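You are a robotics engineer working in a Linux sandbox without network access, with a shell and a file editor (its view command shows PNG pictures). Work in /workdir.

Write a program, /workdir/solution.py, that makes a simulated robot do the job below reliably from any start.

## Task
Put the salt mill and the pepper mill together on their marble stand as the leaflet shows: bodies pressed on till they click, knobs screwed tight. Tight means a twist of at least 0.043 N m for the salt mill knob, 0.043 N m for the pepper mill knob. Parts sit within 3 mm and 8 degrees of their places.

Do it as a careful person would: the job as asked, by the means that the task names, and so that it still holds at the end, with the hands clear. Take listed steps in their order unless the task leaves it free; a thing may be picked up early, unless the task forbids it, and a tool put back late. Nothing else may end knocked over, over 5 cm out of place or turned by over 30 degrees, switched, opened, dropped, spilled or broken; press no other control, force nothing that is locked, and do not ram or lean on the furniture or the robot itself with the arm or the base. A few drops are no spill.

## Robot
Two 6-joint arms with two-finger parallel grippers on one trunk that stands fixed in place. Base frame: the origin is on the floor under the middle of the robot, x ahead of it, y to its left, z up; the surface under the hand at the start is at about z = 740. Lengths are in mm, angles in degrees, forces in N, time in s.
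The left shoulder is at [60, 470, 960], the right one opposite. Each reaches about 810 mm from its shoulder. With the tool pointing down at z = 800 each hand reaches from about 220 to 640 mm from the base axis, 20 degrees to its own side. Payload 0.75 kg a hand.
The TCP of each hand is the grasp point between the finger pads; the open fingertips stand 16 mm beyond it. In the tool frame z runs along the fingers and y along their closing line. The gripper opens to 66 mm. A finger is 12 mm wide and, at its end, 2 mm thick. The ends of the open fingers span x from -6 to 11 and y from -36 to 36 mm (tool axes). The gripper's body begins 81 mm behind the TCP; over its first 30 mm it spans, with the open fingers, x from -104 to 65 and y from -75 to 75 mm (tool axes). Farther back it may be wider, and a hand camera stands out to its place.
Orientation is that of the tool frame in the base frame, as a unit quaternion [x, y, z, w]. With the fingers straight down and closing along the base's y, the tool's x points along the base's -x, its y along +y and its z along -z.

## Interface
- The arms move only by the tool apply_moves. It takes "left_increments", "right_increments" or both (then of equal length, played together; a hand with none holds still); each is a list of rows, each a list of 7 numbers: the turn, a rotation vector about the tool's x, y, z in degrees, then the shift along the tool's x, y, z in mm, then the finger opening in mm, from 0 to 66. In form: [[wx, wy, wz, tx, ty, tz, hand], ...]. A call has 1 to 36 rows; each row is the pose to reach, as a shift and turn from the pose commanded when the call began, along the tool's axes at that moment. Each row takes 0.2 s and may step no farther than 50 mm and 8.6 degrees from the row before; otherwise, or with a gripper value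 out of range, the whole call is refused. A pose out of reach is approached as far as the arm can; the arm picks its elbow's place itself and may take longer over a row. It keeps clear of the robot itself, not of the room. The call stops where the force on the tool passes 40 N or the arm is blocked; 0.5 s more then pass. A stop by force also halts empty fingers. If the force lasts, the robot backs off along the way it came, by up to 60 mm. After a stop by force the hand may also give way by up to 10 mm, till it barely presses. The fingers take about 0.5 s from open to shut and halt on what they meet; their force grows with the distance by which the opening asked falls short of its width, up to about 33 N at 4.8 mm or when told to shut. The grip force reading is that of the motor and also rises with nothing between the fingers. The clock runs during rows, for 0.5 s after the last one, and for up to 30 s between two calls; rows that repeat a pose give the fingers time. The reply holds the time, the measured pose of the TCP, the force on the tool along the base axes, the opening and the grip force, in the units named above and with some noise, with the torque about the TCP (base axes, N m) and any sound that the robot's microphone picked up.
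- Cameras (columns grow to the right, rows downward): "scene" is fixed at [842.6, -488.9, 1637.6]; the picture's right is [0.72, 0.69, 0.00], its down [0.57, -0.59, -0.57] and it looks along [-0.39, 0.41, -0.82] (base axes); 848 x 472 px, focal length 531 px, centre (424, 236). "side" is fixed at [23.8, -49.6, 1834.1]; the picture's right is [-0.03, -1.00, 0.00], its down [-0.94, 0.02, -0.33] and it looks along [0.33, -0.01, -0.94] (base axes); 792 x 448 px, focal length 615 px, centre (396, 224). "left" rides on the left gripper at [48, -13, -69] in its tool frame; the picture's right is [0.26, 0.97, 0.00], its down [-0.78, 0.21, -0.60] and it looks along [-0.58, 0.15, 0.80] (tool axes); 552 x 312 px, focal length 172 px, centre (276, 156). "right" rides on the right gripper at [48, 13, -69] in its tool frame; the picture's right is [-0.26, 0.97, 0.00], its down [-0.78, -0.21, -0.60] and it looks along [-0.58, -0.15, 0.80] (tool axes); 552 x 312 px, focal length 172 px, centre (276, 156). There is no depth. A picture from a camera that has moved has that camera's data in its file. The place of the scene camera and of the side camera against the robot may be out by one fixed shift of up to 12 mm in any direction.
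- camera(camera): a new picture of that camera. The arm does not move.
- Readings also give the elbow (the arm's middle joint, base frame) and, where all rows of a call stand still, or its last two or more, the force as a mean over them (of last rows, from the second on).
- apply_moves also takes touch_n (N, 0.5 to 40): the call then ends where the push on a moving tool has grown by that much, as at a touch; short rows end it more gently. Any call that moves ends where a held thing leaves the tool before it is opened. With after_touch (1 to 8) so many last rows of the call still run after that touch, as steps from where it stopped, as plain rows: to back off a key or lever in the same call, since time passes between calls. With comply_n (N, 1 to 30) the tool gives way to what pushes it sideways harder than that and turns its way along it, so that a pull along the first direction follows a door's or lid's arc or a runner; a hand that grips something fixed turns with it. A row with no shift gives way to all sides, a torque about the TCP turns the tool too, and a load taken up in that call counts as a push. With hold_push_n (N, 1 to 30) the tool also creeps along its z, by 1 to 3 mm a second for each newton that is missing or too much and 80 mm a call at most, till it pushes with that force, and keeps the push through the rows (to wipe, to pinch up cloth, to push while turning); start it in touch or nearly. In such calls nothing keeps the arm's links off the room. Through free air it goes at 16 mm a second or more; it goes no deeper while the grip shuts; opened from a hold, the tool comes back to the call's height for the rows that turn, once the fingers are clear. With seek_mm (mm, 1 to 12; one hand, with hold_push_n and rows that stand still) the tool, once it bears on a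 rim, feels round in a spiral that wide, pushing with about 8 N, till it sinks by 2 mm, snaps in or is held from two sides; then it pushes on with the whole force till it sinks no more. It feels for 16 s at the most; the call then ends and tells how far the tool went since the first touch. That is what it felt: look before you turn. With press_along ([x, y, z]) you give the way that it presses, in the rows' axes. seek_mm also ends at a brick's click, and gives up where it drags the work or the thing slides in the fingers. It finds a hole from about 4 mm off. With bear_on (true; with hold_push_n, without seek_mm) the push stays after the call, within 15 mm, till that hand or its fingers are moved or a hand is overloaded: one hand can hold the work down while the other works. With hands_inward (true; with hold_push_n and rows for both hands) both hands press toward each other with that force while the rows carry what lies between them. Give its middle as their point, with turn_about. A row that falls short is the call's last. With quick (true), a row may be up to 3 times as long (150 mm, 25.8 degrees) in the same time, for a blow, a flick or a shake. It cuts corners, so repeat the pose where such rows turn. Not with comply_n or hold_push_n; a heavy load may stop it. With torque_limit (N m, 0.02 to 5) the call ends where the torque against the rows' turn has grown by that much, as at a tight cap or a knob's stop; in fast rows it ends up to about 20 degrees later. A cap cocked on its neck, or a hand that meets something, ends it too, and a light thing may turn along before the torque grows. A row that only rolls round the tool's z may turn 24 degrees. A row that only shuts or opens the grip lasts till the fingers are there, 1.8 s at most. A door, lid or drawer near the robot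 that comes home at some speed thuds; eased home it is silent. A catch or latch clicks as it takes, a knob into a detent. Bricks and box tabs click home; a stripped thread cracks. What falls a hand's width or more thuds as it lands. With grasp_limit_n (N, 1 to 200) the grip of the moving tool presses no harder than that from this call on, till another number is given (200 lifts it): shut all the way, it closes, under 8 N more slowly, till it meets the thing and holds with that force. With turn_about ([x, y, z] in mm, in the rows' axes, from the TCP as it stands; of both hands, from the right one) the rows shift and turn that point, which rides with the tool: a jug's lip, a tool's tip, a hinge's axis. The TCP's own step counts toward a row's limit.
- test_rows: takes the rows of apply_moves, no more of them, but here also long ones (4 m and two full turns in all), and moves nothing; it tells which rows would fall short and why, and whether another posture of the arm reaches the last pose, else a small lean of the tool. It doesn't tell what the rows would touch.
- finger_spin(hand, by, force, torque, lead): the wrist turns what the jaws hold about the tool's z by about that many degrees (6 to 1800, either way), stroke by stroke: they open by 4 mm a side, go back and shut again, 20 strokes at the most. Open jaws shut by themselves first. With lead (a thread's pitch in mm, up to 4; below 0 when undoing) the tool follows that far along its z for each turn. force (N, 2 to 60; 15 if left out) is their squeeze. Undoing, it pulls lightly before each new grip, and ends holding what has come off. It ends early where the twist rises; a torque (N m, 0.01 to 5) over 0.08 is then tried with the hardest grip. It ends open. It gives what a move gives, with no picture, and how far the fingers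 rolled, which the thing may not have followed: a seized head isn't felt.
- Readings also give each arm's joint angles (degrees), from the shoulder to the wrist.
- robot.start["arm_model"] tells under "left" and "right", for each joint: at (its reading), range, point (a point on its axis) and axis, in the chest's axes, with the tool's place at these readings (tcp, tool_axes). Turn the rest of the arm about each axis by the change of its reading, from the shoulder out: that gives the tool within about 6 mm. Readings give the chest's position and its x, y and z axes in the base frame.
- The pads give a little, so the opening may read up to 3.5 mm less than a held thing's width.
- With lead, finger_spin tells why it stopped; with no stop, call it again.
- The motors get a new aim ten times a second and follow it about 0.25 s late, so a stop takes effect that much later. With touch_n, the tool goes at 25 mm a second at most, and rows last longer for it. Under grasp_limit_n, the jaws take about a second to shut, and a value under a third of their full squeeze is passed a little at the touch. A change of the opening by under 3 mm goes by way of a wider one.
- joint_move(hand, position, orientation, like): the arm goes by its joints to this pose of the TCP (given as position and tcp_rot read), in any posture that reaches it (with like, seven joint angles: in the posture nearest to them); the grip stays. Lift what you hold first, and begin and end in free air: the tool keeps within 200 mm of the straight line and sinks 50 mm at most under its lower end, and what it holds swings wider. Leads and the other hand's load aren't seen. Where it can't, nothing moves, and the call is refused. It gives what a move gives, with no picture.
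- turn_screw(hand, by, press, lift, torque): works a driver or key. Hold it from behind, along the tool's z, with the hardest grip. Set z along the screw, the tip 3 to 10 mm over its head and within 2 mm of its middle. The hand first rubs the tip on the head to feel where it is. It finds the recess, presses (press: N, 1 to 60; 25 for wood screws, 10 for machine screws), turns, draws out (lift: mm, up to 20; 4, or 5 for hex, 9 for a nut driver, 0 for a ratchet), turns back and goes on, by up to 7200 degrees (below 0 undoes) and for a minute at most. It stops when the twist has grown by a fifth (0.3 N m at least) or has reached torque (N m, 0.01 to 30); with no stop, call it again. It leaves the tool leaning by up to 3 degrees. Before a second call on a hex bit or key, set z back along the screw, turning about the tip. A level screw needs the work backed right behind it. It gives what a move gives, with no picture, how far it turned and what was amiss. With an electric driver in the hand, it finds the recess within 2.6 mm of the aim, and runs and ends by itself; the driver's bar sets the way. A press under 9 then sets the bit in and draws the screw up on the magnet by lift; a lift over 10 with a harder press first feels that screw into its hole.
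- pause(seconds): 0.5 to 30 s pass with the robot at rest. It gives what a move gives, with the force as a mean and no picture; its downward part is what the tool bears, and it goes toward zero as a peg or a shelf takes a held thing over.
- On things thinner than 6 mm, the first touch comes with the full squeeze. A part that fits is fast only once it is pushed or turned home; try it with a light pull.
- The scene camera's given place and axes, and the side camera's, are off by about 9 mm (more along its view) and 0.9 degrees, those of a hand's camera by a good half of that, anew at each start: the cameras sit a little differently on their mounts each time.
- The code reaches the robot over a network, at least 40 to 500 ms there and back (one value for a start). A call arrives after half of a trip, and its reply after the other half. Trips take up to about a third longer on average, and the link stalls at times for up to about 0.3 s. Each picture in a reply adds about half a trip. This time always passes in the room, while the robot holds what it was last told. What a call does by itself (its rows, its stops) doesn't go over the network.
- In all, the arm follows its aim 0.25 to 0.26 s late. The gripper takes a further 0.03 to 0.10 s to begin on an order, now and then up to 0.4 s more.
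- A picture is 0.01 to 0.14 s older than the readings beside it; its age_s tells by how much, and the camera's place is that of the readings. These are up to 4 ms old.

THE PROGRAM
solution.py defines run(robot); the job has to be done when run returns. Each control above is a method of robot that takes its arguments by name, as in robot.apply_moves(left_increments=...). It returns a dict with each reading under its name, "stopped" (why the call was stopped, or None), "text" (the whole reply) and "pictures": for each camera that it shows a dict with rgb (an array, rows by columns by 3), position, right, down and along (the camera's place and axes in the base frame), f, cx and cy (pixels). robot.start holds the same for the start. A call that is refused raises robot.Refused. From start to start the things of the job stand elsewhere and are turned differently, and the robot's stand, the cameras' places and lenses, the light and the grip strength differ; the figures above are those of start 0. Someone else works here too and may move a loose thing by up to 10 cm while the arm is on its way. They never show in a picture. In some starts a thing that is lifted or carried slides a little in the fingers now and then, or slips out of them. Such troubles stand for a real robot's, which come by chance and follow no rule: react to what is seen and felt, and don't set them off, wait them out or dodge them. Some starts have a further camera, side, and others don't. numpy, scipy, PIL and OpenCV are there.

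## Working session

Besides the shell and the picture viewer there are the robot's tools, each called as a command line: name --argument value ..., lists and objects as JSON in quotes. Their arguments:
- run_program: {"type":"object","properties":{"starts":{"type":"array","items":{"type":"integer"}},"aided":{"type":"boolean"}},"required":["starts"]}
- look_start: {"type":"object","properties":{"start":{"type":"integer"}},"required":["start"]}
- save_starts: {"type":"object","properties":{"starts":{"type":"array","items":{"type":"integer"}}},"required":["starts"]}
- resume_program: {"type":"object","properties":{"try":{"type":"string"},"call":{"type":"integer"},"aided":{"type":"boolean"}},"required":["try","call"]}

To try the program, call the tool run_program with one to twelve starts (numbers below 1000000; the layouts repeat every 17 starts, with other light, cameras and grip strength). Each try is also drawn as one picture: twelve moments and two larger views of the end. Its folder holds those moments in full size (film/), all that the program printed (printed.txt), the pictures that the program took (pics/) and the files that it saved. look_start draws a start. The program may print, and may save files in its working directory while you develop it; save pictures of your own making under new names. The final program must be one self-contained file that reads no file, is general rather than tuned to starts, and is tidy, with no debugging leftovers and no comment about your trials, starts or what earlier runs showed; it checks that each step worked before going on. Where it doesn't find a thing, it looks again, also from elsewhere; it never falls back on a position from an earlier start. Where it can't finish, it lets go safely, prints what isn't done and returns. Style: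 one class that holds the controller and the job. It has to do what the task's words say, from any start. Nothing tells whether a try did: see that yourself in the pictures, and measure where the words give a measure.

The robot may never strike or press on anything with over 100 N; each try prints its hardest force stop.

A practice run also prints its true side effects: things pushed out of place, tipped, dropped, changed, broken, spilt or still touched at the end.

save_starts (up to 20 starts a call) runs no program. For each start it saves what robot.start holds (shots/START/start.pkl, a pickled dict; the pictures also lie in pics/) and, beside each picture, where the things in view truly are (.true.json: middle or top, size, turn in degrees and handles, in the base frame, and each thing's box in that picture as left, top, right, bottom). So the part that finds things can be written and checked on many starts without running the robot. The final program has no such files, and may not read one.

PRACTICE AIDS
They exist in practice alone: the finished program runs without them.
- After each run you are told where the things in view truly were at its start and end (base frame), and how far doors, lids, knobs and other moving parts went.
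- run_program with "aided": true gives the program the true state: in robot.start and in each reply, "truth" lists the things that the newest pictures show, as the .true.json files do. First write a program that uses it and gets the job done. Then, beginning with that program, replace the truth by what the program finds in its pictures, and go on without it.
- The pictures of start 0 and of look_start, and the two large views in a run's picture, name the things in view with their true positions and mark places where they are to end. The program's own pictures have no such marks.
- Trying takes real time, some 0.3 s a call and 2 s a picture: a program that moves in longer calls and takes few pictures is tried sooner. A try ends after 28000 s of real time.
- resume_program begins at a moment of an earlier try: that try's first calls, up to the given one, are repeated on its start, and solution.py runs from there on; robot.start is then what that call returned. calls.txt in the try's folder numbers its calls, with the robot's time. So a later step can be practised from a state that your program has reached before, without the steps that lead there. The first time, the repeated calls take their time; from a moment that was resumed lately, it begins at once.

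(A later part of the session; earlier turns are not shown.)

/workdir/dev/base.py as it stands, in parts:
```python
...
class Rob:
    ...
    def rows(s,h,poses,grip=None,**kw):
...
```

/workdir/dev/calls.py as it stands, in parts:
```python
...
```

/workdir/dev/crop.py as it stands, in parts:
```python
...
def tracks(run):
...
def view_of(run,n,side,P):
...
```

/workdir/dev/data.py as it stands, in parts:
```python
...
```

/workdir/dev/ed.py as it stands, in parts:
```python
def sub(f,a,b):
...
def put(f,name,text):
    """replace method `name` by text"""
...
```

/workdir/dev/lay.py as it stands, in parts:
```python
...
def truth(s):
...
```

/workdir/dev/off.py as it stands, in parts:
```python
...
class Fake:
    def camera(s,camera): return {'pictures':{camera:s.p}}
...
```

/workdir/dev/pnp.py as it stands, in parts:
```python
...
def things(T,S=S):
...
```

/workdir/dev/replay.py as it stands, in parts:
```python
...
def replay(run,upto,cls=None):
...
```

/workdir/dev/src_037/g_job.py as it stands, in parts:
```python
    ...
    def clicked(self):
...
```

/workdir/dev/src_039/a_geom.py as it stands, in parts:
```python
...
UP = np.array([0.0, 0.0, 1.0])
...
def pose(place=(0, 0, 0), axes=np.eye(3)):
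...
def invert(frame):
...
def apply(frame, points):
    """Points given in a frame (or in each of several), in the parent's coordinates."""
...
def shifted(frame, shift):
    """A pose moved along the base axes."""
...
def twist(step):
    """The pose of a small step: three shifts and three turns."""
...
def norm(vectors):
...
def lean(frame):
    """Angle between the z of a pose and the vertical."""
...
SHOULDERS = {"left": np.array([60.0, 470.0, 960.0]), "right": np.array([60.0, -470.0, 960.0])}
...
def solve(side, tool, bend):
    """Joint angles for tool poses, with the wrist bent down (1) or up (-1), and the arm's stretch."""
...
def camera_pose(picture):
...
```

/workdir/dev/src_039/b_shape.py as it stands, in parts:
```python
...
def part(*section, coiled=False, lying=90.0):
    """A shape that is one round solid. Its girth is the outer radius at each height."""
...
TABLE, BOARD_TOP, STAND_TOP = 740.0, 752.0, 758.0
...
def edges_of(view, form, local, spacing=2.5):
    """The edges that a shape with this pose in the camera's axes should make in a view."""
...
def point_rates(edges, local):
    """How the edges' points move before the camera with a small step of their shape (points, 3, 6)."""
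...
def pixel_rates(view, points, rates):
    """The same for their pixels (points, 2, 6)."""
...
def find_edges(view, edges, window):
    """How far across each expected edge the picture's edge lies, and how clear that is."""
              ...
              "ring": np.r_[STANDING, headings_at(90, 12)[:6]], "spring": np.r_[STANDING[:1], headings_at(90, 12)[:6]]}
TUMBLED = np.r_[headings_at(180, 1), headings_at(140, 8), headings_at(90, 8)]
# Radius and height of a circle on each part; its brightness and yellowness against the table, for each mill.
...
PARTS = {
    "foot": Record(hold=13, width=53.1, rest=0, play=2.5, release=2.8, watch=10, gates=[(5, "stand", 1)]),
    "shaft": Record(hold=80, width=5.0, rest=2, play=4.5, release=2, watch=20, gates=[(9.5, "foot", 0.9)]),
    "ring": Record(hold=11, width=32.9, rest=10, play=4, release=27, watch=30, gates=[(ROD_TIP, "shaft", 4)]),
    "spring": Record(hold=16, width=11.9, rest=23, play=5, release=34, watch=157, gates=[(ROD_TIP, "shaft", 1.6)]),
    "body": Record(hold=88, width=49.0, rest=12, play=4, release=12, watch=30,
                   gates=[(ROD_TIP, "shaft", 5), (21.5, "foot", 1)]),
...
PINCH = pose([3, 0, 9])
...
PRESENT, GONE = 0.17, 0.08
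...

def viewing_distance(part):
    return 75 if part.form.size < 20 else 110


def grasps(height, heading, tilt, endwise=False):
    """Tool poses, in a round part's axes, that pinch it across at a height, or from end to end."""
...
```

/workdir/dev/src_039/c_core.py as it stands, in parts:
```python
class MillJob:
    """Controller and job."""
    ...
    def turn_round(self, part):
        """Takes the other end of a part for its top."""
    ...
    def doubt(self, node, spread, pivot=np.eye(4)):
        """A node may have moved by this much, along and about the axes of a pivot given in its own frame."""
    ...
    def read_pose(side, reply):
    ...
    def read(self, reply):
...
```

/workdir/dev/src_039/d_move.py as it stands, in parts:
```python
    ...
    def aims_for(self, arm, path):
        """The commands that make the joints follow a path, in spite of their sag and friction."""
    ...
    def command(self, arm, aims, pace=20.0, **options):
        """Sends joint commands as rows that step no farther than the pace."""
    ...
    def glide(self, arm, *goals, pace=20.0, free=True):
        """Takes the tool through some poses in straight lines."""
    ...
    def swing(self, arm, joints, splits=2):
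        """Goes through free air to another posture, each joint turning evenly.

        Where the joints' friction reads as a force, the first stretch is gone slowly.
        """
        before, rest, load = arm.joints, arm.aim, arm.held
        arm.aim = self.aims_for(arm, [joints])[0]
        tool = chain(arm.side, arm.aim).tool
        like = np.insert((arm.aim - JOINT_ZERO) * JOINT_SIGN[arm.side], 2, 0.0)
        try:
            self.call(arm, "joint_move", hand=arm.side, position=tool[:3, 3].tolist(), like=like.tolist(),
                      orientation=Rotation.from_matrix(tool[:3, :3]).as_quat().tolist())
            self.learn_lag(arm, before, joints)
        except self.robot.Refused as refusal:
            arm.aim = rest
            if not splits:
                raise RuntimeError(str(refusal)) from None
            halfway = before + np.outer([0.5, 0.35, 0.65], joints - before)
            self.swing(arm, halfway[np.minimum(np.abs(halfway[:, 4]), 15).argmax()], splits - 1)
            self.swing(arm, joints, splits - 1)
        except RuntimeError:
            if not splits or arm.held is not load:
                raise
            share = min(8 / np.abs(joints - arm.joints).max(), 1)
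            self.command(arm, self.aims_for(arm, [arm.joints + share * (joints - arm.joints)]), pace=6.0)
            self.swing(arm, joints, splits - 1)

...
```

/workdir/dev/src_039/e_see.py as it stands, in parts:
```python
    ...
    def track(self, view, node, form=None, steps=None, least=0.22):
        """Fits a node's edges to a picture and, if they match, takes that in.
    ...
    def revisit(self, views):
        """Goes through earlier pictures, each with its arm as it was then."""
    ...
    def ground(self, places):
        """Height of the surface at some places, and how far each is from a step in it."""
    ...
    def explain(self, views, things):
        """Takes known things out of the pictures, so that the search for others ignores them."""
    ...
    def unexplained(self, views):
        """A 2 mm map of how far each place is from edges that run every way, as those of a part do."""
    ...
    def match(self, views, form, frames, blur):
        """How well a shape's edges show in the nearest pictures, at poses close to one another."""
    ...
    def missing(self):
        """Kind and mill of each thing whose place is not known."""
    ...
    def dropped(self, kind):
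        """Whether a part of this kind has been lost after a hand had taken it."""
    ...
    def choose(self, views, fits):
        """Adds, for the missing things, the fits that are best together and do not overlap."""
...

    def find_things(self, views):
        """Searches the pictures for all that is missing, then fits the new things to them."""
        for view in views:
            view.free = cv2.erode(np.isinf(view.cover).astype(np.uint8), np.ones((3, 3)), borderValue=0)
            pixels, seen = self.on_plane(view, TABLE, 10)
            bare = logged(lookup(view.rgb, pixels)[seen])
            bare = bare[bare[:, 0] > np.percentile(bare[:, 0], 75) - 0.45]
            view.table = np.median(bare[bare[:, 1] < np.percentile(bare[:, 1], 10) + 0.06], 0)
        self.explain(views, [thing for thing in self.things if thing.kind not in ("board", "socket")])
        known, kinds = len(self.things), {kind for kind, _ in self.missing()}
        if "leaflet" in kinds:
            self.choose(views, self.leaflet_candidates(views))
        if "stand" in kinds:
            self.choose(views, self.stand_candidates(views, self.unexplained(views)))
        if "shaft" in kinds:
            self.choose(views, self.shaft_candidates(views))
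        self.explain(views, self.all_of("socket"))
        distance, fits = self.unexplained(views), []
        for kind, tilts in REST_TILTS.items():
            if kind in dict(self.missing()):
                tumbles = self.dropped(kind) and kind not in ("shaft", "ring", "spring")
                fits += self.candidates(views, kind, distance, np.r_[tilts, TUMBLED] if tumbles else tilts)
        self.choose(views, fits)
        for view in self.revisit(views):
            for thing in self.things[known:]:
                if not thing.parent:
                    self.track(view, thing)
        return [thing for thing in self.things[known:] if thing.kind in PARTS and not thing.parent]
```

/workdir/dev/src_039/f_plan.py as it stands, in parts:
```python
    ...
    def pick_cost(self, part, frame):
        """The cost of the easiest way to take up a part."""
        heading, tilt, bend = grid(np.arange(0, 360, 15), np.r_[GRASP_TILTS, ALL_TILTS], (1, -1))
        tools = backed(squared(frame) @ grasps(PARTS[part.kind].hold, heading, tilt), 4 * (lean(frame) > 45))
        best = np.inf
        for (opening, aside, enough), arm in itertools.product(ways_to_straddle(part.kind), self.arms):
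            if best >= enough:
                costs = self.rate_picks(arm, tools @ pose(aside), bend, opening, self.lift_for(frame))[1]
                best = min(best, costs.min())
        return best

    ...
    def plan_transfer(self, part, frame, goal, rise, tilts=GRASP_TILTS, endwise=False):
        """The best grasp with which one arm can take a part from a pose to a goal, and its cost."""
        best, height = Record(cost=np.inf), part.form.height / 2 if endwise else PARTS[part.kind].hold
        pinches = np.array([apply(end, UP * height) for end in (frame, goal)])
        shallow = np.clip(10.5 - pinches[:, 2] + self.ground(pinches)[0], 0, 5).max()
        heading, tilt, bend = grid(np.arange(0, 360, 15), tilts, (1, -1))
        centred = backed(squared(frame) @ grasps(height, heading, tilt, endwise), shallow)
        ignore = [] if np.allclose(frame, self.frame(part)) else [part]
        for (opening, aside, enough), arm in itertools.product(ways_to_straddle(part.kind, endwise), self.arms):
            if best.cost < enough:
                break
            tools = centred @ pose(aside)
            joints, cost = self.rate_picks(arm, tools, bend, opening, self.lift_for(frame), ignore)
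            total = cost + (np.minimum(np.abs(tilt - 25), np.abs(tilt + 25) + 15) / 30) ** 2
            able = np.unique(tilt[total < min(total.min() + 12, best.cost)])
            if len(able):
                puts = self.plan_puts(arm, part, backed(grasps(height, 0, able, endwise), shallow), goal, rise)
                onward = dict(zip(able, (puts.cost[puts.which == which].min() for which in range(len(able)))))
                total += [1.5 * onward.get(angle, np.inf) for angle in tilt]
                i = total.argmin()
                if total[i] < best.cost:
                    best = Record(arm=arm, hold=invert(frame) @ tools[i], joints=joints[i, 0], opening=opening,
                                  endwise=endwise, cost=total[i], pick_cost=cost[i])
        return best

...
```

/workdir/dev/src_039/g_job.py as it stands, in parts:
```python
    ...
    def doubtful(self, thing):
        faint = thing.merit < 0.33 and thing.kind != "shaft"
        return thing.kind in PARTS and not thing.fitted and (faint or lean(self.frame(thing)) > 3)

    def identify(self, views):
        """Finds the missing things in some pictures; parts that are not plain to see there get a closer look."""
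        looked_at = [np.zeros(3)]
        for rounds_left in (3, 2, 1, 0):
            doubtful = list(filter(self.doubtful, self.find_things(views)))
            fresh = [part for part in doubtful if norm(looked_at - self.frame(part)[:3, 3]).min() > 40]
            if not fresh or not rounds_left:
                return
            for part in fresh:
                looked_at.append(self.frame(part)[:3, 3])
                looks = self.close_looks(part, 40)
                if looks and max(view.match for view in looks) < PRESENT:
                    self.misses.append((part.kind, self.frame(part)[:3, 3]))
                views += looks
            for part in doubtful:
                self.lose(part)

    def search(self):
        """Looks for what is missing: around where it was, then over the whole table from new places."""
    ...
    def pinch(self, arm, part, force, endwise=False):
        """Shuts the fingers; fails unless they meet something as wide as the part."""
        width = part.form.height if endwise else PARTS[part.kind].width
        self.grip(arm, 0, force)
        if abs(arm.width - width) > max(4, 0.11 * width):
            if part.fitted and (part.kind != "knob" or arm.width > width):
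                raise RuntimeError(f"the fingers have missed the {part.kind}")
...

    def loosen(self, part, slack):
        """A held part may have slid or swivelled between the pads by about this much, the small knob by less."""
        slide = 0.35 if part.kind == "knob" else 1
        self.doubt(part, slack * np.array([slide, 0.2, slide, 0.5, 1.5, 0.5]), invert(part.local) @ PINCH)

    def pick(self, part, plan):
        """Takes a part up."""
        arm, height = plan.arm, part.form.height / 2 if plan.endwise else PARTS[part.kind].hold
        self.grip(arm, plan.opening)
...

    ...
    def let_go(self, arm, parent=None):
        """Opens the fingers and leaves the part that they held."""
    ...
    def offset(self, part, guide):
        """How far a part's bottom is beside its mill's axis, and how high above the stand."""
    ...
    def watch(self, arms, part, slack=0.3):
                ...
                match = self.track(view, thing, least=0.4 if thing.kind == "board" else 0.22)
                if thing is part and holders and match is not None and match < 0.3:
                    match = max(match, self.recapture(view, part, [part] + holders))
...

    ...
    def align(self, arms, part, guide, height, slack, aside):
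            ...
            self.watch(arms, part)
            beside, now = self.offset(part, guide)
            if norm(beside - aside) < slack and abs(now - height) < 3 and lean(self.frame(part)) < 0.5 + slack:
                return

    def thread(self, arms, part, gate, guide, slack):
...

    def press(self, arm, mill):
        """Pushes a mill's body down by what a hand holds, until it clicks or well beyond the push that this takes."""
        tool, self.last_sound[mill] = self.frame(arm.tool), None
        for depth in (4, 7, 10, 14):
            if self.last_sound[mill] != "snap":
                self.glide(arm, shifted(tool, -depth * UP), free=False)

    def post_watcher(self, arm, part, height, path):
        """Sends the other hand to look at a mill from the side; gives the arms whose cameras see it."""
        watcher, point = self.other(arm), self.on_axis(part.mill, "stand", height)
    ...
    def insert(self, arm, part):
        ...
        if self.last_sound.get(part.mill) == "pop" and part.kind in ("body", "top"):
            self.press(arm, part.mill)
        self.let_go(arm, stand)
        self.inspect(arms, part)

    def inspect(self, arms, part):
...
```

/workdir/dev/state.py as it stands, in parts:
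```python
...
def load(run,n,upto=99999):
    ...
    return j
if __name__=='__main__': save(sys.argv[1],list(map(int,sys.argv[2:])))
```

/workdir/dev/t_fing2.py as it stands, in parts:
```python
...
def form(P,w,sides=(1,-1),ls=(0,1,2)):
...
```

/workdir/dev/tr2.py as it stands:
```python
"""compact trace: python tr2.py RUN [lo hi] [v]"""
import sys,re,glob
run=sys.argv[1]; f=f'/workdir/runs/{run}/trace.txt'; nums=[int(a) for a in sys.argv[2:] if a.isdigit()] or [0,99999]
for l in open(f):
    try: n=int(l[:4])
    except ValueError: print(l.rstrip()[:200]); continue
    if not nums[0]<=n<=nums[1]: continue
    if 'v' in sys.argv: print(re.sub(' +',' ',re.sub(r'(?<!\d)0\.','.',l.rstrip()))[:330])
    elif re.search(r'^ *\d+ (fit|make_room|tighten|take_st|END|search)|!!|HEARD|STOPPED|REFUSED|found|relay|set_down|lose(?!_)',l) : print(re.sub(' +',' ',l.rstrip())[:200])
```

```bash
cd /workdir/dev; cat > t56.py <<'E'
from off import *
import re
out=[]
for f in sorted(glob.glob('/workdir/runs/03[7-9]*/tracks.pkl')):
    d=f[:-11]; T=pickle.load(open(f,'rb')); L=pickle.load(open(d+'/log.pkl','rb')); tr=open(d+'/trace.txt').read().splitlines()
    mount={s:invert(MillJob.read_pose(s,L[0][2]))@camera_pose(L[0][2]['pictures'][s]) for s in SHOULDERS}
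    cur=None
    for l in tr:
        m=re.match(r' *(\d+) +insert (\w+) [SP](\w+)',l)
        if m: cur=(int(m[1]),m[2],m[3]); continue
        m=re.match(r' *(\d+) +(inspect|!!)',l)
        if m and cur:
            n0,side,kind=cur; n1=int(m[1]); cur=None
            if m[2]=='!!' or kind=='shaft': continue
            own=[t for t in T if t[1]==side and t[2]==kind and n0-6<=t[0]<n1 and t[4] is not None]
            pre=[t for t in own if t[0]<n0]; aft=[t for t in own if t[0]==n0]; post=[t for t in own if t[0]>n0]
            if not aft or len(post)<2: continue
            P=lambda t:apply(mount[side]@t[3],UP*PARTS[kind].hold); A=lambda t:(mount[side]@t[3])[:3,2]
            k=[t for t in post if t[0]==post[0][0]][-1]; k2=[t for t in post if t[0]>k[0]][:1] or [k]; k=k2[0]
            a=P(aft[0])-[3,0,9]; b=P(k)-P(aft[0]); sw=np.degrees(np.cross(A(aft[0]),A(k))[1])
            out.append((d.split('/')[-1],kind,a,b,sw,-A(k),aft[0][4],k[4]))
for kind in PARTS:
    r=[o for o in out if o[1]==kind]
    if r: print(kind,len(r),'after lift',np.std([o[2] for o in r],0),'later rms',np.sqrt(np.mean([o[3]**2 for o in r],0)),'swivel',np.sqrt(np.mean([o[4]**2 for o in r])).round(1))
for o in out:
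    if norm(o[3])>2.5 or abs(o[4])>5: print(o[0],o[1],'a',o[2].round(1),'b',o[3].round(1),'sw%.0f'%o[4],'g',o[5].round(1),'m%.2f %.2f'%o[6:])
E
python t56.py
```

```text
foot 63 after lift [4.62 3.17 4.31] later rms [0.67 0.21 1.31] swivel 1.2
ring 55 after lift [5.11 3.   4.47] later rms [0.6  0.17 0.82] swivel 1.1
spring 55 after lift [4.65 2.92 4.92] later rms [0.95 0.29 1.94] swivel 1.2
body 51 after lift [5.21 3.04 4.51] later rms [0.69 0.23 1.38] swivel 1.5
bush 50 after lift [5.16 2.91 4.57] later rms [0.84 0.27 1.32] swivel 3.1
top 46 after lift [4.27 2.7  4.59] later rms [1.26 0.31 1.07] swivel 1.4
knob 49 after lift [3.76 2.52 3.62] later rms [0.51 0.25 0.77] swivel 2.4
037_start2 body a [1.7 1.4 5.5] b [-0.9  0.4  3.8] sw0 g [0.4 0.  0.9] m0.31 0.18
037_start2 bush a [-7.3  0.8 -3.6] b [ 1.7  0.5 -2.2] sw2 g [-0.4 -0.   0.9] m0.61 0.22
037_start2 top a [1.7 1.3 4.8] b [1.1 0.2 3.2] sw1 g [0.5 0.  0.9] m0.46 0.18
037_start4 bush a [ 4.9 -4.2 -5.4] b [ 1.5 -0.1 -2.2] sw2 g [-0.5 -0.   0.9] m0.56 0.37
038_start35 spring a [-0.3 -3.4 -1.5] b [ 0.8 -0.2  2.7] sw-1 g [ 0.6 -0.   0.8] m0.54 0.72
038_start37 spring a [-10.8  -0.3   9.2] b [ 1.5 -0.5 -2.9] sw-3 g [0.6 0.  0.8] m0.49 0.40
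038_start37 body a [-10.3  -0.2  10.1] b [ 1.  -0.4 -4.2] sw-1 g [ 0.8 -0.   0.6] m0.46 0.37
038_start37 bush a [-11.5  -0.2   9.8] b [0.1 0.2 0.5] sw-7 g [-0.6  0.   0.8] m0.48 0.56
038_start39 spring a [ 2.1  1.3 -1.3] b [-0.2  0.4 -4.3] sw-0 g [0.8 0.  0.6] m0.39 0.36
038_start40 ring a [-1.7  0.2  2. ] b [-1.2 -0.   2.3] sw-1 g [ 0.7 -0.   0.7] m0.37 0.48
038_start40 spring a [-3.1  0.2  1.9] b [-2.4 -0.6  4.8] sw2 g [0.7 0.  0.7] m0.46 0.40
038_start42 body a [ 4.3  0.7 -3.3] b [1.1 0.2 3.3] sw0 g [0.4 0.  0.9] m0.18 0.16
038_start42 bush a [ 3.2  0.6 -3.2] b [ 1.7 -0.6 -2.8] sw2 g [-0.5  0.1  0.9] m0.59 0.23
038_start43 foot a [-1.3 -1.3  2.4] b [ 1.8 -0.5 -2.8] sw-0 g [0.4 0.  0.9] m0.39 0.24
038_start48 ring a [-1.9 -5.1  5.1] b [1.4 0.6 2.6] sw2 g [0.8 0.  0.5] m0.20 0.57
038_start48 spring a [-2.7  5.4 -1.2] b [-1.7  0.8  3.7] sw-1 g [0.6 0.  0.8] m0.53 0.50
038_start49 body a [-0.1 -0.3 -0.7] b [-2.1  0.3 -1.5] sw-0 g [ 0.8 -0.   0.7] m0.15 0.12
039_start105 foot a [ 4.4  2.8 -9.6] b [ 1.4  0.2 -2.1] sw-1 g [0.2 0.  1. ] m0.27 0.39
039_start105 foot a [ 5.1  3.1 -8. ] b [1.4 0.1 4.1] sw1 g [ 0.3 -0.   1. ] m0.36 0.39
039_start105 spring a [ 3.9  3.  -8.6] b [-0.  -0.1  3. ] sw1 g [ 0.6 -0.   0.8] m0.43 0.44
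039_start105 spring a [ 4.9  2.4 -2.4] b [ 1.4  0.6 -2.8] sw-1 g [ 0.9 -0.   0.4] m0.49 0.36
039_start105 body a [ 9.4 -1.6 -1.1] b [ 0.3 -0.1 -1.3] sw-7 g [0.9 0.  0.4] m0.04 0.14
039_start105 bush a [ 3.3  3.2 -7.7] b [-3.1 -0.7  5.2] sw1 g [-0.4 -0.   0.9] m0.44 0.14
039_start107 foot a [-1.   1.  -2.8] b [ 1.7  0.3 -2.6] sw1 g [ 0.7 -0.   0.7] m0.53 0.23
039_start107 spring a [ 0.9  0.7 -2.9] b [ 0.4  0.7 -2.6] sw-1 g [ 0.6 -0.   0.8] m0.39 0.42
039_start107 spring a [-0.2  0.9 -2.9] b [ 1.8  0.4 -2.6] sw1 g [ 0.7 -0.   0.7] m0.55 0.45
039_start107 top a [ 0.   1.  -2.3] b [6.5 0.1 1.7] sw-2 g [0.8 0.  0.6] m0.42 0.45
039_start108 spring a [-8.2 -2.3 -0.2] b [ 3.1  0.8 -4.1] sw-1 g [0.6 0.  0.8] m0.51 0.43
039_start108 body a [-7.8 -2.4 -1.2] b [2.9 0.1 1.6] sw0 g [ 0.6 -0.1  0.8] m0.37 0.40
039_start108 knob a [-9.1 -2.2 -0.4] b [-0.8 -0.1 -0.2] sw-6 g [-0.6 -0.   0.8] m0.42 0.42
039_start110 spring a [ 7.4 -2.9 -9.5] b [-0.3  0.4  4. ] sw0 g [0.6 0.  0.8] m0.55 0.44
039_start111 foot a [-3.3 -0.5  9.9] b [ 1.3  0.3 -2.5] sw-0 g [ 0.5 -0.   0.9] m0.35 0.16
039_start111 spring a [-0.5 -1.9  1.2] b [-1.1  0.4  3.4] sw-1 g [0.6 0.  0.8] m0.53 0.44
039_start111 spring a [-3.8 -0.7  8.9] b [ 1.   0.5 -2.9] sw-1 g [ 0.6 -0.   0.8] m0.39 0.50
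039_start113 bush a [-5.   0.  -2.6] b [ 1.5 -0.1 -1.3] sw-9 g [-0.8  0.   0.6] m0.64 0.47
039_start114 bush a [-6.5 -5.3  6.2] b [-0.2 -0.2 -0.1] sw8 g [-0.4 -0.   0.9] m0.65 0.55
039_start115 foot a [-2.2  0.3  2. ] b [ 1.2 -0.1 -3.8] sw1 g [0.3 0.  1. ] m0.22 0.33
039_start115 body a [-3.3  0.1  2. ] b [0.1 0.2 3.6] sw1 g [0.5 0.  0.9] m0.45 0.30
039_start115 knob a [ 5.  -0.6  5.6] b [1.  0.5 0. ] sw6 g [-0.5  0.1  0.9] m0.20 0.53
039_start117 foot a [ 14.2 -10.2  -6.4] b [0.6 0.1 3.8] sw1 g [ 0.3 -0.   1. ] m0.32 0.25
039_start117 spring a [ 15.1 -10.2  -5.6] b [ 0.6 -0.1 -3.1] sw1 g [0.7 0.  0.8] m0.47 0.53
039_start117 spring a [-10.    2.    2.9] b [-0.7 -0.2  3. ] sw2 g [ 0.6 -0.   0.8] m0.54 0.39
039_start117 bush a [ 14.9 -10.   -6.3] b [-1.1  0.3 -0.7] sw8 g [-0.3 -0.1  1. ] m0.20 0.48
```

```bash
cd /workdir/dev; cat > t57.py <<'E'
import glob,re,lay,numpy as np,collections
good=collections.defaultdict(list); bad=[]
for f in sorted(glob.glob('/workdir/runs/03[6-9]*/trace.txt')):
    run=f.split('/')[-2]; T=lay.truth(int(run[9:])%17); cur=None; rows=[]
    for l in open(f):
        if re.match(r' *\d+ +(fit|make_room)',l): break
        m=re.match(r' *(\d+) +close_looks [SP](\w+)',l)
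        if m: cur=dict(kind=m[2],n=m[1],m=[]); rows.append(cur)
        m=re.search(r'(?:[lr]:[SP](\w{3})([\d.]+) )?=> [SP](\w+) \[(.*?)\] l(\d+)',l)
        if m and cur: cur['m'].append(float(m[2]) if m[1]==m[3][:3] else 0); cur['p']=np.array(m[4].split(),float); cur['l']=int(m[5])
    for r in rows:
        if not r['m']: continue
        c=[t for t in T if t['name'].endswith(r['kind'])]
        t=min(c,key=lambda t:np.linalg.norm(t['centre']-r['p']),default=None)
        if t and np.linalg.norm(t['centre']-r['p'])<13 and abs(min(t['tilt'],180-t['tilt'])-min(r['l'],180-r['l']))<16: good[r['kind']].append(min(r['m']))
        elif max(r['m'])>.22 and len(c)==2: bad.append((run,r['n'],r['kind'],r['m'],r['l'],t and int(np.linalg.norm(t['centre']-r['p'])),t and t['tilt']))
for k,v in good.items(): print(k,len(v),np.percentile(v,[5,25,50,75]).round(2))
for b in bad: print(b)
E
python t57.py
```

```text
shaft 5 [0.44 0.48 0.58 0.62]
foot 22 [0.21 0.32 0.4  0.44]
top 39 [0.15 0.24 0.31 0.36]
bush 42 [0.23 0.35 0.38 0.46]
body 24 [0.13 0.21 0.26 0.34]
knob 31 [0.22 0.27 0.31 0.36]
spring 73 [0.2  0.24 0.29 0.33]
ring 11 [0.28 0.4  0.58 0.62]
('038_start37', '117', 'body', [0.25, 0.02], 92, 533, 91)
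```

```bash
cd /workdir/dev; cp -r src src_040_before; ls snap | grep 108 | tail -12; cat /tmp/sa?.txt | grep reached; python tr2.py 039_start108 1700 2300 | cut -c1-120 | head -40; cat ed.py; head -30 /workdir/runs/039_start116/calls.txt | cut -c1-150; sed -n '1000,1003p' /workdir/runs/039_start116/calls.txt | cut -c1-200
```

```text
039_start108_641i.pk
039_start108_650f.pk
039_start108_665p.pk
039_start108_697i.pk
039_start108_706f.pk
039_start108_719p.pk
039_start108_780i.pk
039_start108_790f.pk
039_start108_805p.pk
039_start108_858i.pk
039_start108_867f.pk
039_start108_880p.pk
039_start108 reached 1900
039_start110 reached 760
1712 HEARD pop
1713 HEARD snap
1731 fit knob pepper [t1990 r3740 c266]
1868 HEARD thud
1873 lose Pknob
1873 !! the knob is not in its place
1878 fit knob pepper [t2101 r3920 c283]
1889 lose Pknob
1940 found Pkno0.17 missing []
1948 lose Pknob
1948 found Pkno0.16 missing []
1986 HEARD thud
1991 lose Pknob
1991 !! the knob is not in its place
1996 fit knob pepper [t2234 r4033 c303]
2007 lose Pknob
2245 !! the knob is not to be found
2245 fit knob pepper [t2477 r4232 c329]
2256 lose Pknob
def sub(f,a,b):
    p='/workdir/dev/src/'+[x for x in __import__('os').listdir('/workdir/dev/src') if x.startswith(f)][0]
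    s=open(p).read(); assert s.count(a)==1,(f,s.count(a),a); open(p,'w').write(s.replace(a,b))
def put(f,name,text):
    """replace method `name` by text"""
    import re
    p='/workdir/dev/src/'+[x for x in __import__('os').listdir('/workdir/dev/src') if x.startswith(f)][0]
    s=open(p).read(); a=s.index('    def '+name+'('); m=re.search(r'\n(    def |    # ---|    @|\ndef )',s[a+5:]); b=a+5+m.start()+1 if m else len(s)
    open(p,'w').write(s[:a]+(text.strip('\n')+'\n\n' if text.strip() else '')+s[b:])
1 1.8 s joint_move
2 3.0 s pause
3 5.0 s joint_move
4 6.2 s pause
5 7.3 s joint_move
6 8.5 s pause
7 8.6 s camera
8 9.6 s joint_move
9 10.6 s joint_move
10 11.8 s pause
11 11.9 s camera
12 13.0 s joint_move
13 14.1 s joint_move
14 15.3 s pause
15 15.3 s camera
16 16.4 s joint_move
17 17.4 s joint_move
18 18.6 s pause
19 18.6 s camera
20 19.8 s joint_move
21 20.9 s joint_move
22 22.1 s pause
23 22.1 s camera
24 23.2 s joint_move
25 24.2 s joint_move
26 25.4 s pause
27 25.5 s camera
28 26.5 s joint_move
29 27.6 s joint_move
30 28.8 s pause
1000 1169.4 s joint_move
1001 1170.6 s pause
1002 1170.7 s camera
1003 1171.8 s joint_move
```

```bash
cd /workdir/dev; ps aux | grep -E "snapall|for r" | grep -v grep | cut -c1-200; for p in $(ps aux | grep -E "snapall" | grep -v grep | awk '{print $2}'); do kill -- -$(ps -o pgid= -p $p | tr -d ' ') 2>/dev/null; done; sleep 1; ps aux | grep snapall | grep -v grep | wc -l; ls snap | grep "108_1[789]"; ls snap | grep 116_1 | tail -3; python calls.py 039_start116 997 999; sed -n '997,999p' /workdir/runs/039_start116/calls.txt
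```

```text
0
039_start108_1731f.pk
039_start108_1746p.pk
039_start108_1869i.pk
039_start108_1878f.pk
039_start108_1889s.pk
039_start108_1900e.pk
039_start116_1813p.pk
039_start116_187r.pk
039_start116_199p.pk
997 joint l 0 t1165.4 [ 272  476 1039] F [8 1 3] w0 [ -1 -28   0 121  -1  87  -1] [ 270  476 1041]  
998 pause
999 apply l 1 t1168.1 [ 272  476 1039] F [0 0 1] w66 [ -1 -28   0 121  -1  87  -1] []  
997 1165.4 s joint_move
998 1166.5 s pause
999 1168.1 s apply_moves
```

```bash
cd /workdir/dev; cat > e61.py <<'E'
from ed import *
# press
put('g','press','''
    def press(self, arm, mill):
        """Pushes a mill's body down by what a hand holds: lightly, and harder as long as its catch has not clicked."""
        tool = self.frame(arm.tool)
        for depth in (4, 7, 10, 14):
            self.glide(arm, shifted(tool, -depth * UP), free=False)
            if self.last_sound[mill] == "snap":
                return
''')
sub('g','''            self.press(arm, part.mill)
        self.let_go(arm, stand)''','''            self.press(arm, part.mill)
            if self.last_sound[part.mill] == "pop" and self.offset(part, guide)[1] > spec.release + 3.5:
                raise RuntimeError(f"the {part.kind} does not go home")
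        self.let_go(arm, stand)''')
# widths
sub('b','"body": Record(hold=88, width=49.0,','"body": Record(hold=88, width=49.9,')
sub('b','"spring": Record(hold=16, width=11.9,','"spring": Record(hold=16, width=12.2,')
sub('b','"shaft": Record(hold=80, width=5.0,','"shaft": Record(hold=80, width=5.0,')
sub('g','''        if abs(arm.width - width) > max(4, 0.11 * width):''','''        if abs(arm.width - width) > (4 if part.fitted or endwise or part.kind in ("shaft", "spring") else 1.8):''')
# slack
put('g','loosen','''
    def loosen(self, part, slack):
        """A held part may have sagged or swivelled between the pads by about this much, or slid sideways."""
        slide, frame = 0.35 if is_small(part) else 0.8, self.frame(part)
        self.doubt(part, slack * np.array([slide, 0.2, slide, 0.5, 1.5, 0.5]), invert(part.local) @ PINCH)
        self.doubt(part, [0, 0, 0.7 * slack, 0, 0, 0], invert(frame) @ pose(frame[:3, 3]))
''')
sub('g','if thing is part and holders and match is not None and match < 0.3:','if thing is part and holders and not is_small(part) and match is not None and match < 0.3:')
sub('b','''def viewing_distance(part):''','''def is_small(part):
    return part.kind in ("spring", "knob")


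def hold_height(part, frame, endwise=False):
    """Where on its axis a part is pinched; one that stands on its head is not pinched at the very ground."""
    if endwise:
        return part.form.height / 2
    return min(PARTS[part.kind].hold, part.form.height - 11 * (lean(frame) > 135))


def viewing_distance(part):''')
sub('f','best, height = Record(cost=np.inf), part.form.height / 2 if endwise else PARTS[part.kind].hold','best, height = Record(cost=np.inf), hold_height(part, frame, endwise)')
sub('f','grasps(PARTS[part.kind].hold, heading, tilt), 4 *','grasps(hold_height(part, frame), heading, tilt), 4 *')
sub('g','arm, height = plan.arm, part.form.height / 2 if plan.endwise else PARTS[part.kind].hold','arm, height = plan.arm, hold_height(part, self.frame(part), plan.endwise)')
# tilts
sub('f','''            total = cost + (np.minimum(np.abs(tilt - 25), np.abs(tilt + 25) + 15) / 30) ** 2
''','''            total = cost + (np.minimum(np.abs(tilt - 25), np.abs(tilt + 25) + 15) / 30) ** 2
            total += is_small(part) * 0.2 * np.clip(25 - tilt, 0, 50) * (goal[2, 3] > STAND_TOP + 20 and lean(goal) < 5)
''')
# runaway
sub('g','''            beside, now = self.offset(part, guide)
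            if norm(beside - aside)''','''            beside, now = self.offset(part, guide)
            if abs(lean(self.frame(arms[0].tool)) - lean(arms[0].way_out[0])) > 20:
                raise RuntimeError(f"the {part.kind} swivels in the fingers")
            if norm(beside - aside)''')
# refusal
sub('d','''        except self.robot.Refused as refusal:
            arm.aim = rest
            if not splits:
                raise RuntimeError(str(refusal)) from None
            halfway = before + np.outer([0.5, 0.35, 0.65], joints - before)
            self.swing(arm, halfway[np.minimum(np.abs(halfway[:, 4]), 15).argmax()], splits - 1)
            self.swing(arm, joints, splits - 1)
''','''        except self.robot.Refused:
            arm.aim = rest
            if splits:
                halfway = before + np.outer([0.5, 0.35, 0.65], joints - before)
                self.swing(arm, halfway[np.minimum(np.abs(halfway[:, 4]), 15).argmax()], splits - 1)
                self.swing(arm, joints, splits - 1)
            else:
                path = np.linspace(before, joints, int(np.abs(joints - before).max() / 3) + 2)
                self.command(arm, self.aims_for(arm, path[1:]))
''')
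sub('d','''        Where the joints' friction reads as a force, the first stretch is gone slowly.
''','''        A way that the robot refuses is split, and in the end gone row by row.
        Where the joints' friction reads as a force, the first stretch is gone slowly.
''')
# finding
sub('e','''    def find_things(self, views):
        """Searches the pictures for all that is missing, then fits the new things to them."""''','''    def find_way_round(self, views, part):
        """Takes the other end of a part for its top if it then matches the nearer pictures clearly better."""
        matches = np.zeros(2)
        for view in self.revisit(views):
            weight = norm(view.camera[:3, 3] - apply(self.frame(part), part.form.middle)) ** -3
            for way in range(2):
                matches[way] += weight * (self.track(view, part, least=np.inf) or 0)
                self.turn_round(part)
        if matches[1] > 1.1 * matches[0]:
            self.turn_round(part)

    def find_things(self, views, sightings=()):
        """Searches the pictures for all that is missing, then fits the new things to them.

        Sightings are fits that close looks have borne out.
        """''')
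sub('e','''        self.explain(views, [thing for thing in self.things if thing.kind not in ("board", "socket")])
        known, kinds = len(self.things), {kind for kind, _ in self.missing()}
''','''        known, kinds = len(self.things), {kind for kind, _ in self.missing()}
        grounds = ["board", "socket"] + ["stand"] * any(map(self.dropped, kinds))
        self.explain(views, [thing for thing in self.things if thing.kind not in grounds])
''')
sub('e','distance, fits = self.unexplained(views), []','distance, fits = self.unexplained(views), list(sightings)')
sub('e','''                tumbles = self.dropped(kind) and kind not in ("shaft", "ring", "spring")
''','''                tumbles = self.dropped(kind) and kind in ONE_WAY_UP
''')
sub('e','''        self.choose(views, fits)
        for view in self.revisit(views):''','''        self.choose(views, fits)
        for thing in self.things[known:]:
            if thing.kind in ONE_WAY_UP and not thing.parent and (thing.handled or lean(thing.local) > 45):
                self.find_way_round(views, thing)
        for view in self.revisit(views):''')
sub('b','TUMBLED = ','ONE_WAY_UP = ("foot", "body", "bush", "top", "knob")\nTUMBLED = ')
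sub('g','''        faint = thing.merit < 0.33 and thing.kind != "shaft"
''','''        faint = thing.merit < 0.33 and thing.kind != "shaft" or thing.handled and not thing.confirmed
''')
sub('g','''        looked_at = [np.zeros(3)]
''','''        looked_at, sightings = [np.zeros(3)], []
''')
sub('g','self.find_things(views)))','self.find_things(views, sightings)))')
sub('g','''                if looks and max(view.match for view in looks) < PRESENT:
                    self.misses.append((part.kind, self.frame(part)[:3, 3]))
''','''                matches = [view.match for view in looks]
                if looks and max(matches) < PRESENT:
                    self.misses.append((part.kind, self.frame(part)[:3, 3]))
                elif looks and min(matches) > 0.3:
                    sightings.append(Record(kind=part.kind, frame=self.frame(part), match=min(matches) + 0.25))
''')
E
python e61.py; python t53.py 2>&1 | cut -c1-300 | head -30
```

```text
bush 74 36.8 [(36.5, '9:108'), (36.6, '6:13'), (36.6, '8:39'), (36.6, '8:41')] [(37.0, '9:117'), (37.0, '9:117'), (37.0, '9:117'), (37.1, '8:37'), (37.1, '8:42'), (37.1, '9:114'), (37.3, '6:8')]
foot 85 53.0 [(52.8, '7:3'), (52.8, '8:49'), (52.8, '9:103'), (52.8, '9:109')] [(53.2, '9:113'), (53.3, '6:2'), (53.3, '7:2'), (53.3, '7:2'), (53.3, '9:108'), (53.3, '9:116'), (53.4, '8:39')]
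shaft 66 5.1 [(4.8, '8:48'), (4.8, '9:105'), (4.8, '9:110'), (4.9, '7:3')] [(7.3, '9:111'), (7.3, '9:113'), (7.4, '6:13'), (7.4, '7:11'), (7.4, '8:47'), (7.4, '9:108'), (7.5, '9:115')]
ring 67 33.0 [(32.7, '7:3'), (32.7, '8:48'), (32.8, '6:2'), (32.8, '6:2')] [(33.1, '9:114'), (33.2, '6:8'), (33.2, '7:10'), (33.2, '8:47'), (33.2, '9:110'), (33.2, '9:117'), (33.3, '9:111')]
spring 64 12.149999999999999 [(11.7, '8:37'), (11.8, '6:13'), (11.8, '8:34'), (11.8, '8:34')] [(12.8, '8:37'), (12.8, '8:40'), (12.8, '8:40'), (12.8, '8:42'), (12.9, '8:43'), (12.9, '8:48'), (22.0, '7:2')]
body 66 49.9 [(49.6, '8:35'), (49.6, '9:114'), (49.7, '6:2'), (49.7, '7:2')] [(50.2, '6:8'), (50.2, '7:10'), (50.2, '8:37'), (50.2, '8:42'), (50.2, '8:49'), (53.4, '9:117'), (53.4, '9:117')]
top 68 50.4 [(50.2, '6:10'), (50.2, '9:103'), (50.2, '9:108'), (50.2, '9:116')] [(50.6, '9:108'), (50.6, '9:115'), (50.6, '9:115'), (50.7, '9:111'), (50.7, '9:116'), (50.7, '9:116'), (50.7, '9:116')]
knob 64 16.1 [(15.8, '7:2'), (15.8, '7:2'), (15.8, '8:39'), (15.9, '7:8')] [(16.2, '9:111'), (16.2, '9:111'), (16.2, '9:114'), (16.2, '9:114'), (16.3, '8:49'), (18.6, '8:48'), (18.7, '9:108')]
6:10=Ps 6:13=s 6:13=Ps 6:2=s 6:8=Ps 6:8=Ps 7:10=s 7:10=Ps 7:11=s 7:11=P! 7:2=s 7:2=s 7:4=Ps 7:4=Ps 7:8=Ps 8:34=Ps 8:34=Ps 8:35=Ps 8:37=s 8:37=Ps 8:39=Ps 8:39=Ps 8:40=Ps 8:40=Ps 8:41=Ps 8:41=Ps 8:42=Ps 8:42=Ps 8:43=Ps 8:43=Ps 8:47=Ps 8:47=Ps 8:48=Ps 8:48=Ps 8:49=Ps 8:49=Ps 9:103=Ps 9:103=Ps 9:105=Ps 
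```

```bash
cd /workdir/dev; cat > t58.py <<'E'
from replay import *
class J(MillJob):
    def find_way_round(s,views,part):
        z=s.frame(part)[:3,2]; M=np.zeros(2); rows=[]
        for view in s.revisit(views):
            d=norm(view.camera[:3,3]-apply(s.frame(part),part.form.middle)); m=[]
            for way in range(2): m.append(s.track(view,part,least=np.inf) or 0); s.turn_round(part)
            M+=np.array(m)*d**-3
            if max(m): rows.append((d,*m))
        print('   way',part.mill,part.kind,z.round(1),'ratio %.2f'%(M[1]/M[0]),' '.join('%.0f:%.2f/%.2f'%r for r in sorted(rows)[:5]))
        super().find_way_round(views,part)
    def find_things(s,*a):
        r=super().find_things(*a); print(s.robot.n,'found',*['%s%s%.2f%s%s'%(t.mill[0],t.kind,t.merit,apply(s.frame(t),t.form.middle).round() if len(r)<4 else '',s.frame(t)[:3,2].round(1) if lean(s.frame(t))>5 else '') for t in r],s.missing(),flush=True); return r
if __name__=='__main__':
    run=sys.argv[1]
    if len(sys.argv)>3:
        import state; j=state.load(run,sys.argv[2],int(sys.argv[3])); j.__class__=J; j.robot.n=int(sys.argv[2][:-1])
        try: j.search()
        except Halt: pass
    else: replay(run,int(sys.argv[2]),J)
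E
export OMP_NUM_THREADS=1 OPENBLAS_NUM_THREADS=1; (python t58.py 039_start117 175 > /tmp/a.txt 2>&1 &  (python t58.py 039_start116 998s 1022;python t58.py 039_start116 961s 985;  python t58.py 039_start108 1889s 1950; ls snap | grep "110_.*s.pk") > /tmp/b.txt 2>&1; wait); cat /tmp/a.txt /tmp/b.txt | cut -c1-400
```

```text
   way pepper body [-0.2 -1.   0. ] ratio 0.51 294:0.63/0.34 307:0.62/0.24 314:0.53/0.35 347:0.56/0.24 449:0.73/0.33
   way salt body [-0.5  0.9  0. ] ratio 0.71 271:0.40/0.32 277:0.40/0.28 283:0.34/0.14 287:0.65/0.49 375:0.34/0.19
100 found sshaft0.32 pshaft0.39 pfoot0.59 sfoot0.37 ptop0.58 stop0.27 sbush0.38 pbush0.23[-0.  -0.6  0.8] pbody0.47[-0.2 -1.  -0. ] sbody0.22[-0.5  0.9 -0. ] pknob0.33 sknob0.28 pring0.48 sring0.44 pspring0.26 sspring0.28 []
   way pepper body [-0.2 -1.  -0. ] ratio 0.55 190:0.53/0.43 194:0.69/0.24 277:0.60/0.46 292:0.61/0.36 304:0.63/0.26
   way salt body [-0.5  0.9 -0. ] ratio 0.80 173:0.51/0.42 176:0.15/0.22 249:0.39/0.20 269:0.45/0.41 276:0.46/0.33
167 found stop0.34 pbush0.34[-0.  -0.6  0.8] pbody0.51[-0.2 -1.  -0. ] sbody0.40[-0.5  0.9 -0. ] pspring0.44 sspring0.42 sknob0.30 []
DIVERGED 168 apply_moves joint_move
   way salt top [ 0. -0. -1.] ratio 0.87 306:0.43/0.37 314:0.50/0.38 353:0.38/0.43
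1013 found stop0.31[509. 530. 757.][-0.1  0.  -1. ] []
   way salt top [-0.2 -0.1  1. ] ratio 1.07 179:0.34/0.42 179:0.41/0.44 302:0.50/0.42 310:0.44/0.44 350:0.53/0.40
1021 found stop0.32[511. 529. 760.][-0.2 -0.1  1. ] []
   way salt top [0. 0. 1.] ratio 0.77 326:0.47/0.32 345:0.49/0.42 398:0.44/0.34
976 found stop0.22[588. 524. 757.] []
   way salt top [0. 0. 1.] ratio 0.54 182:0.38/0.18 183:0.38/0.19 326:0.48/0.32 345:0.50/0.43 398:0.45/0.33
984 found stop0.34[589. 524. 757.] []
   way pepper knob [0. 0. 1.] ratio 0.87 310:0.29/0.29 333:0.43/0.36 356:0.47/0.36 403:0.30/0.27 414:0.26/0.25
1940 found pknob0.17[551. 122. 749.] []
   way pepper knob [0. 0. 1.] ratio 0.91 149:0.27/0.26 152:0.22/0.19 310:0.30/0.29 334:0.43/0.37 356:0.47/0.37
1948 found pknob0.16[550. 123. 749.] []
039_start110_182s.pk
```

```bash
cd /workdir/dev; cat mz.py | head -20; python mz.py top 40 039_start116:1016 :1019 :1027 :1029 :979 :982; python tr2.py 039_start108 1940 1965 v | cut -c1-200
```

```text
"""python mz.py kind half RUN:n :n ... : crops centred on a tracked kind, raw | overlaid, 4 a row (each n snaps to the camera call at or before it)"""
from whole import *
kind,half=sys.argv[1],int(sys.argv[2]); ims=[]
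for a in sys.argv[3:]:
    p=a.split(':'); last=p[0] or last; n=int(p[1]); T,P=tracks(last)
    n=max(t[0] for t in T if t[0]<=n and t[2]==kind); t=[t for t in T if t[0]==n and t[2]==kind][-1]
    v=view_of(last,n,t[1],P); c=project(v,apply(t[3],SHAPES[kind].middle)[None])[0].round().astype(int); c=np.clip(c,half,[552-half,312-half])
    box=[c[0]-half,c[1]-half,c[0]+half,c[1]+half]; z=380/(2*half)
    raw=cv2.resize(v.rgb[box[1]:box[3],box[0]:box[2],::-1],(380,380),interpolation=cv2.INTER_CUBIC); im=cv2.resize(whole(last,n,z,box),(380,380))
    cv2.putText(im,'%s:%d %s %.2f'%(last[-3:],n,t[1][0],t[4] or 0),(5,20),0,.6,(0,0,255),2); ims+= [raw,im]
while len(ims)%4: ims.append(0*ims[0])
cv2.imwrite('/workdir/v/a.png',np.vstack([np.hstack(ims[i:i+4]) for i in range(0,len(ims),4)]))
1940 identify
1940 found Pkno.17 missing []
1940 close_looks Pknob 40
1940 . view
1943 . l:stan.48 l:Pkno.26 => Pknob [550.2 123.2 749.2] l0
1943 . NOVIEW
1943 . view
1946 . l:Pbod.08 l:Pfoo.29 l:stan.41 l:Pkno.20 => Pknob [550.3 123.5 749.2] l0
1948 lose Pknob
1948 found Pkno.16 missing []
1948 . plan l t-25 o32 c.9
1948 pick Pknob [t2181 r3981 c299]
1961 . l:Pkno.24 l:Pkno.20 l:Pkno.16 w18.7
1964 . l:Pkno.27
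1964 insert left Pknob [t2205 r3996 c300]
```

View /workdir/v/a.png

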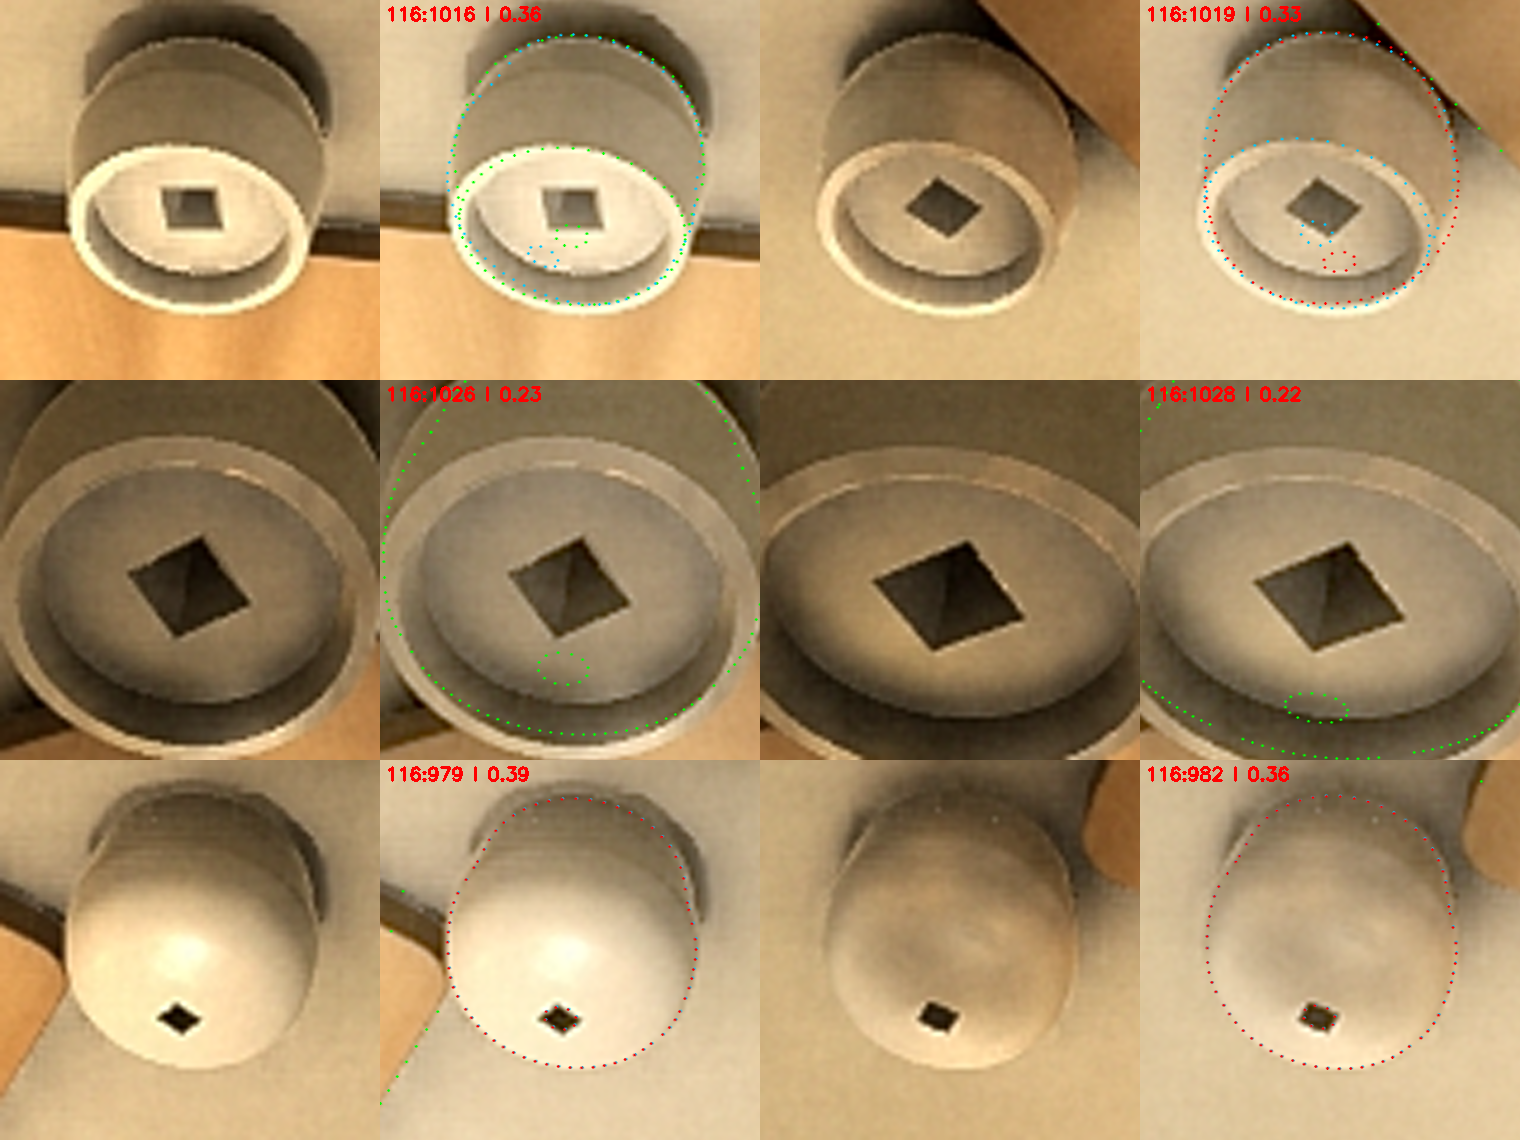

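```bash
cd /workdir/dev; cat > t59.py <<'E'
from replay import *
import state
from scipy.optimize import minimize
run='039_start116'; T,P=tracks(run)
ts=[[t for t in T if t[0]==n and t[2]=='top'] for n in (1016,1019)]
j=state.load(run,'998s'); 
def form(p): return part((3.4,p[2]),(p[1],p[2]),(p[1],0),(p[0],0),(23.7,8),(25.6,16),(25.3,20),(24.1,25.4),(21.2,29.5),(15.1,32.7),(8,34),(3.4,34))
V=[(view_of(run,t[0][0],'left',P),t[0][3]) for t in ts]; print([[lean(u[3]) for u in t] for t in ts])
def fit(v,loc,f):
    for w in (4,3,2.5,2,1.5,1.5):
        e=edges_of(v,f,loc); r=(e.across[...,None]*pixel_rates(v,e.points,point_rates(e,loc))).sum(1); o,wt=find_edges(v,e,w); wt=wt/(1+(o/(.5*w))**2)**2
        loc=loc@twist(np.linalg.solve(r.T@(r*wt[:,None])+np.eye(6)*np.array([.5,.5,3,.5,.5,9]),r.T@(wt*o)))
    return loc,(wt/1).mean()
best=[]
for ro in (22.5,23,23.5):
  for ri in (19,19.5,20,20.5):
    for d in (6,7,8,9):
        f=form([ro,ri,d]); best.append((np.mean([fit(v,l,f)[1] for v,l in V]),ro,ri,d))
best.sort(reverse=True); print(np.array(best[:8]))
f=form(best[0][1:]); ims=[]
for v,l in V:
    l,m=fit(v,l,f); e=edges_of(v,f,l); c=e.pixels.mean(0).round().astype(int); im=cv2.resize(v.rgb[c[1]-40:c[1]+40,c[0]-40:c[0]+40,::-1],(640,640),interpolation=cv2.INTER_CUBIC)
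    for p in (e.pixels-c+40.5)*8: cv2.circle(im,tuple(p.round().astype(int)),2,(0,0,255),-1)
    ims.append(im)
cv2.imwrite('/workdir/v/a.png',np.hstack(ims))
E
python t59.py
```

```text
[[np.float64(67.15428464834922), np.float64(107.52100413066432)], [np.float64(65.19216012145233), np.float64(108.69119602478108)]]
[[ 0.71 23.   20.    9.  ]
 [ 0.71 23.5  20.5   9.  ]
 [ 0.7  23.5  20.    9.  ]
 [ 0.7  23.5  20.    8.  ]
 [ 0.67 23.5  20.5   8.  ]
 [ 0.65 23.5  19.5   8.  ]
 [ 0.64 23.   20.    8.  ]
 [ 0.64 23.   19.5   9.  ]]
```

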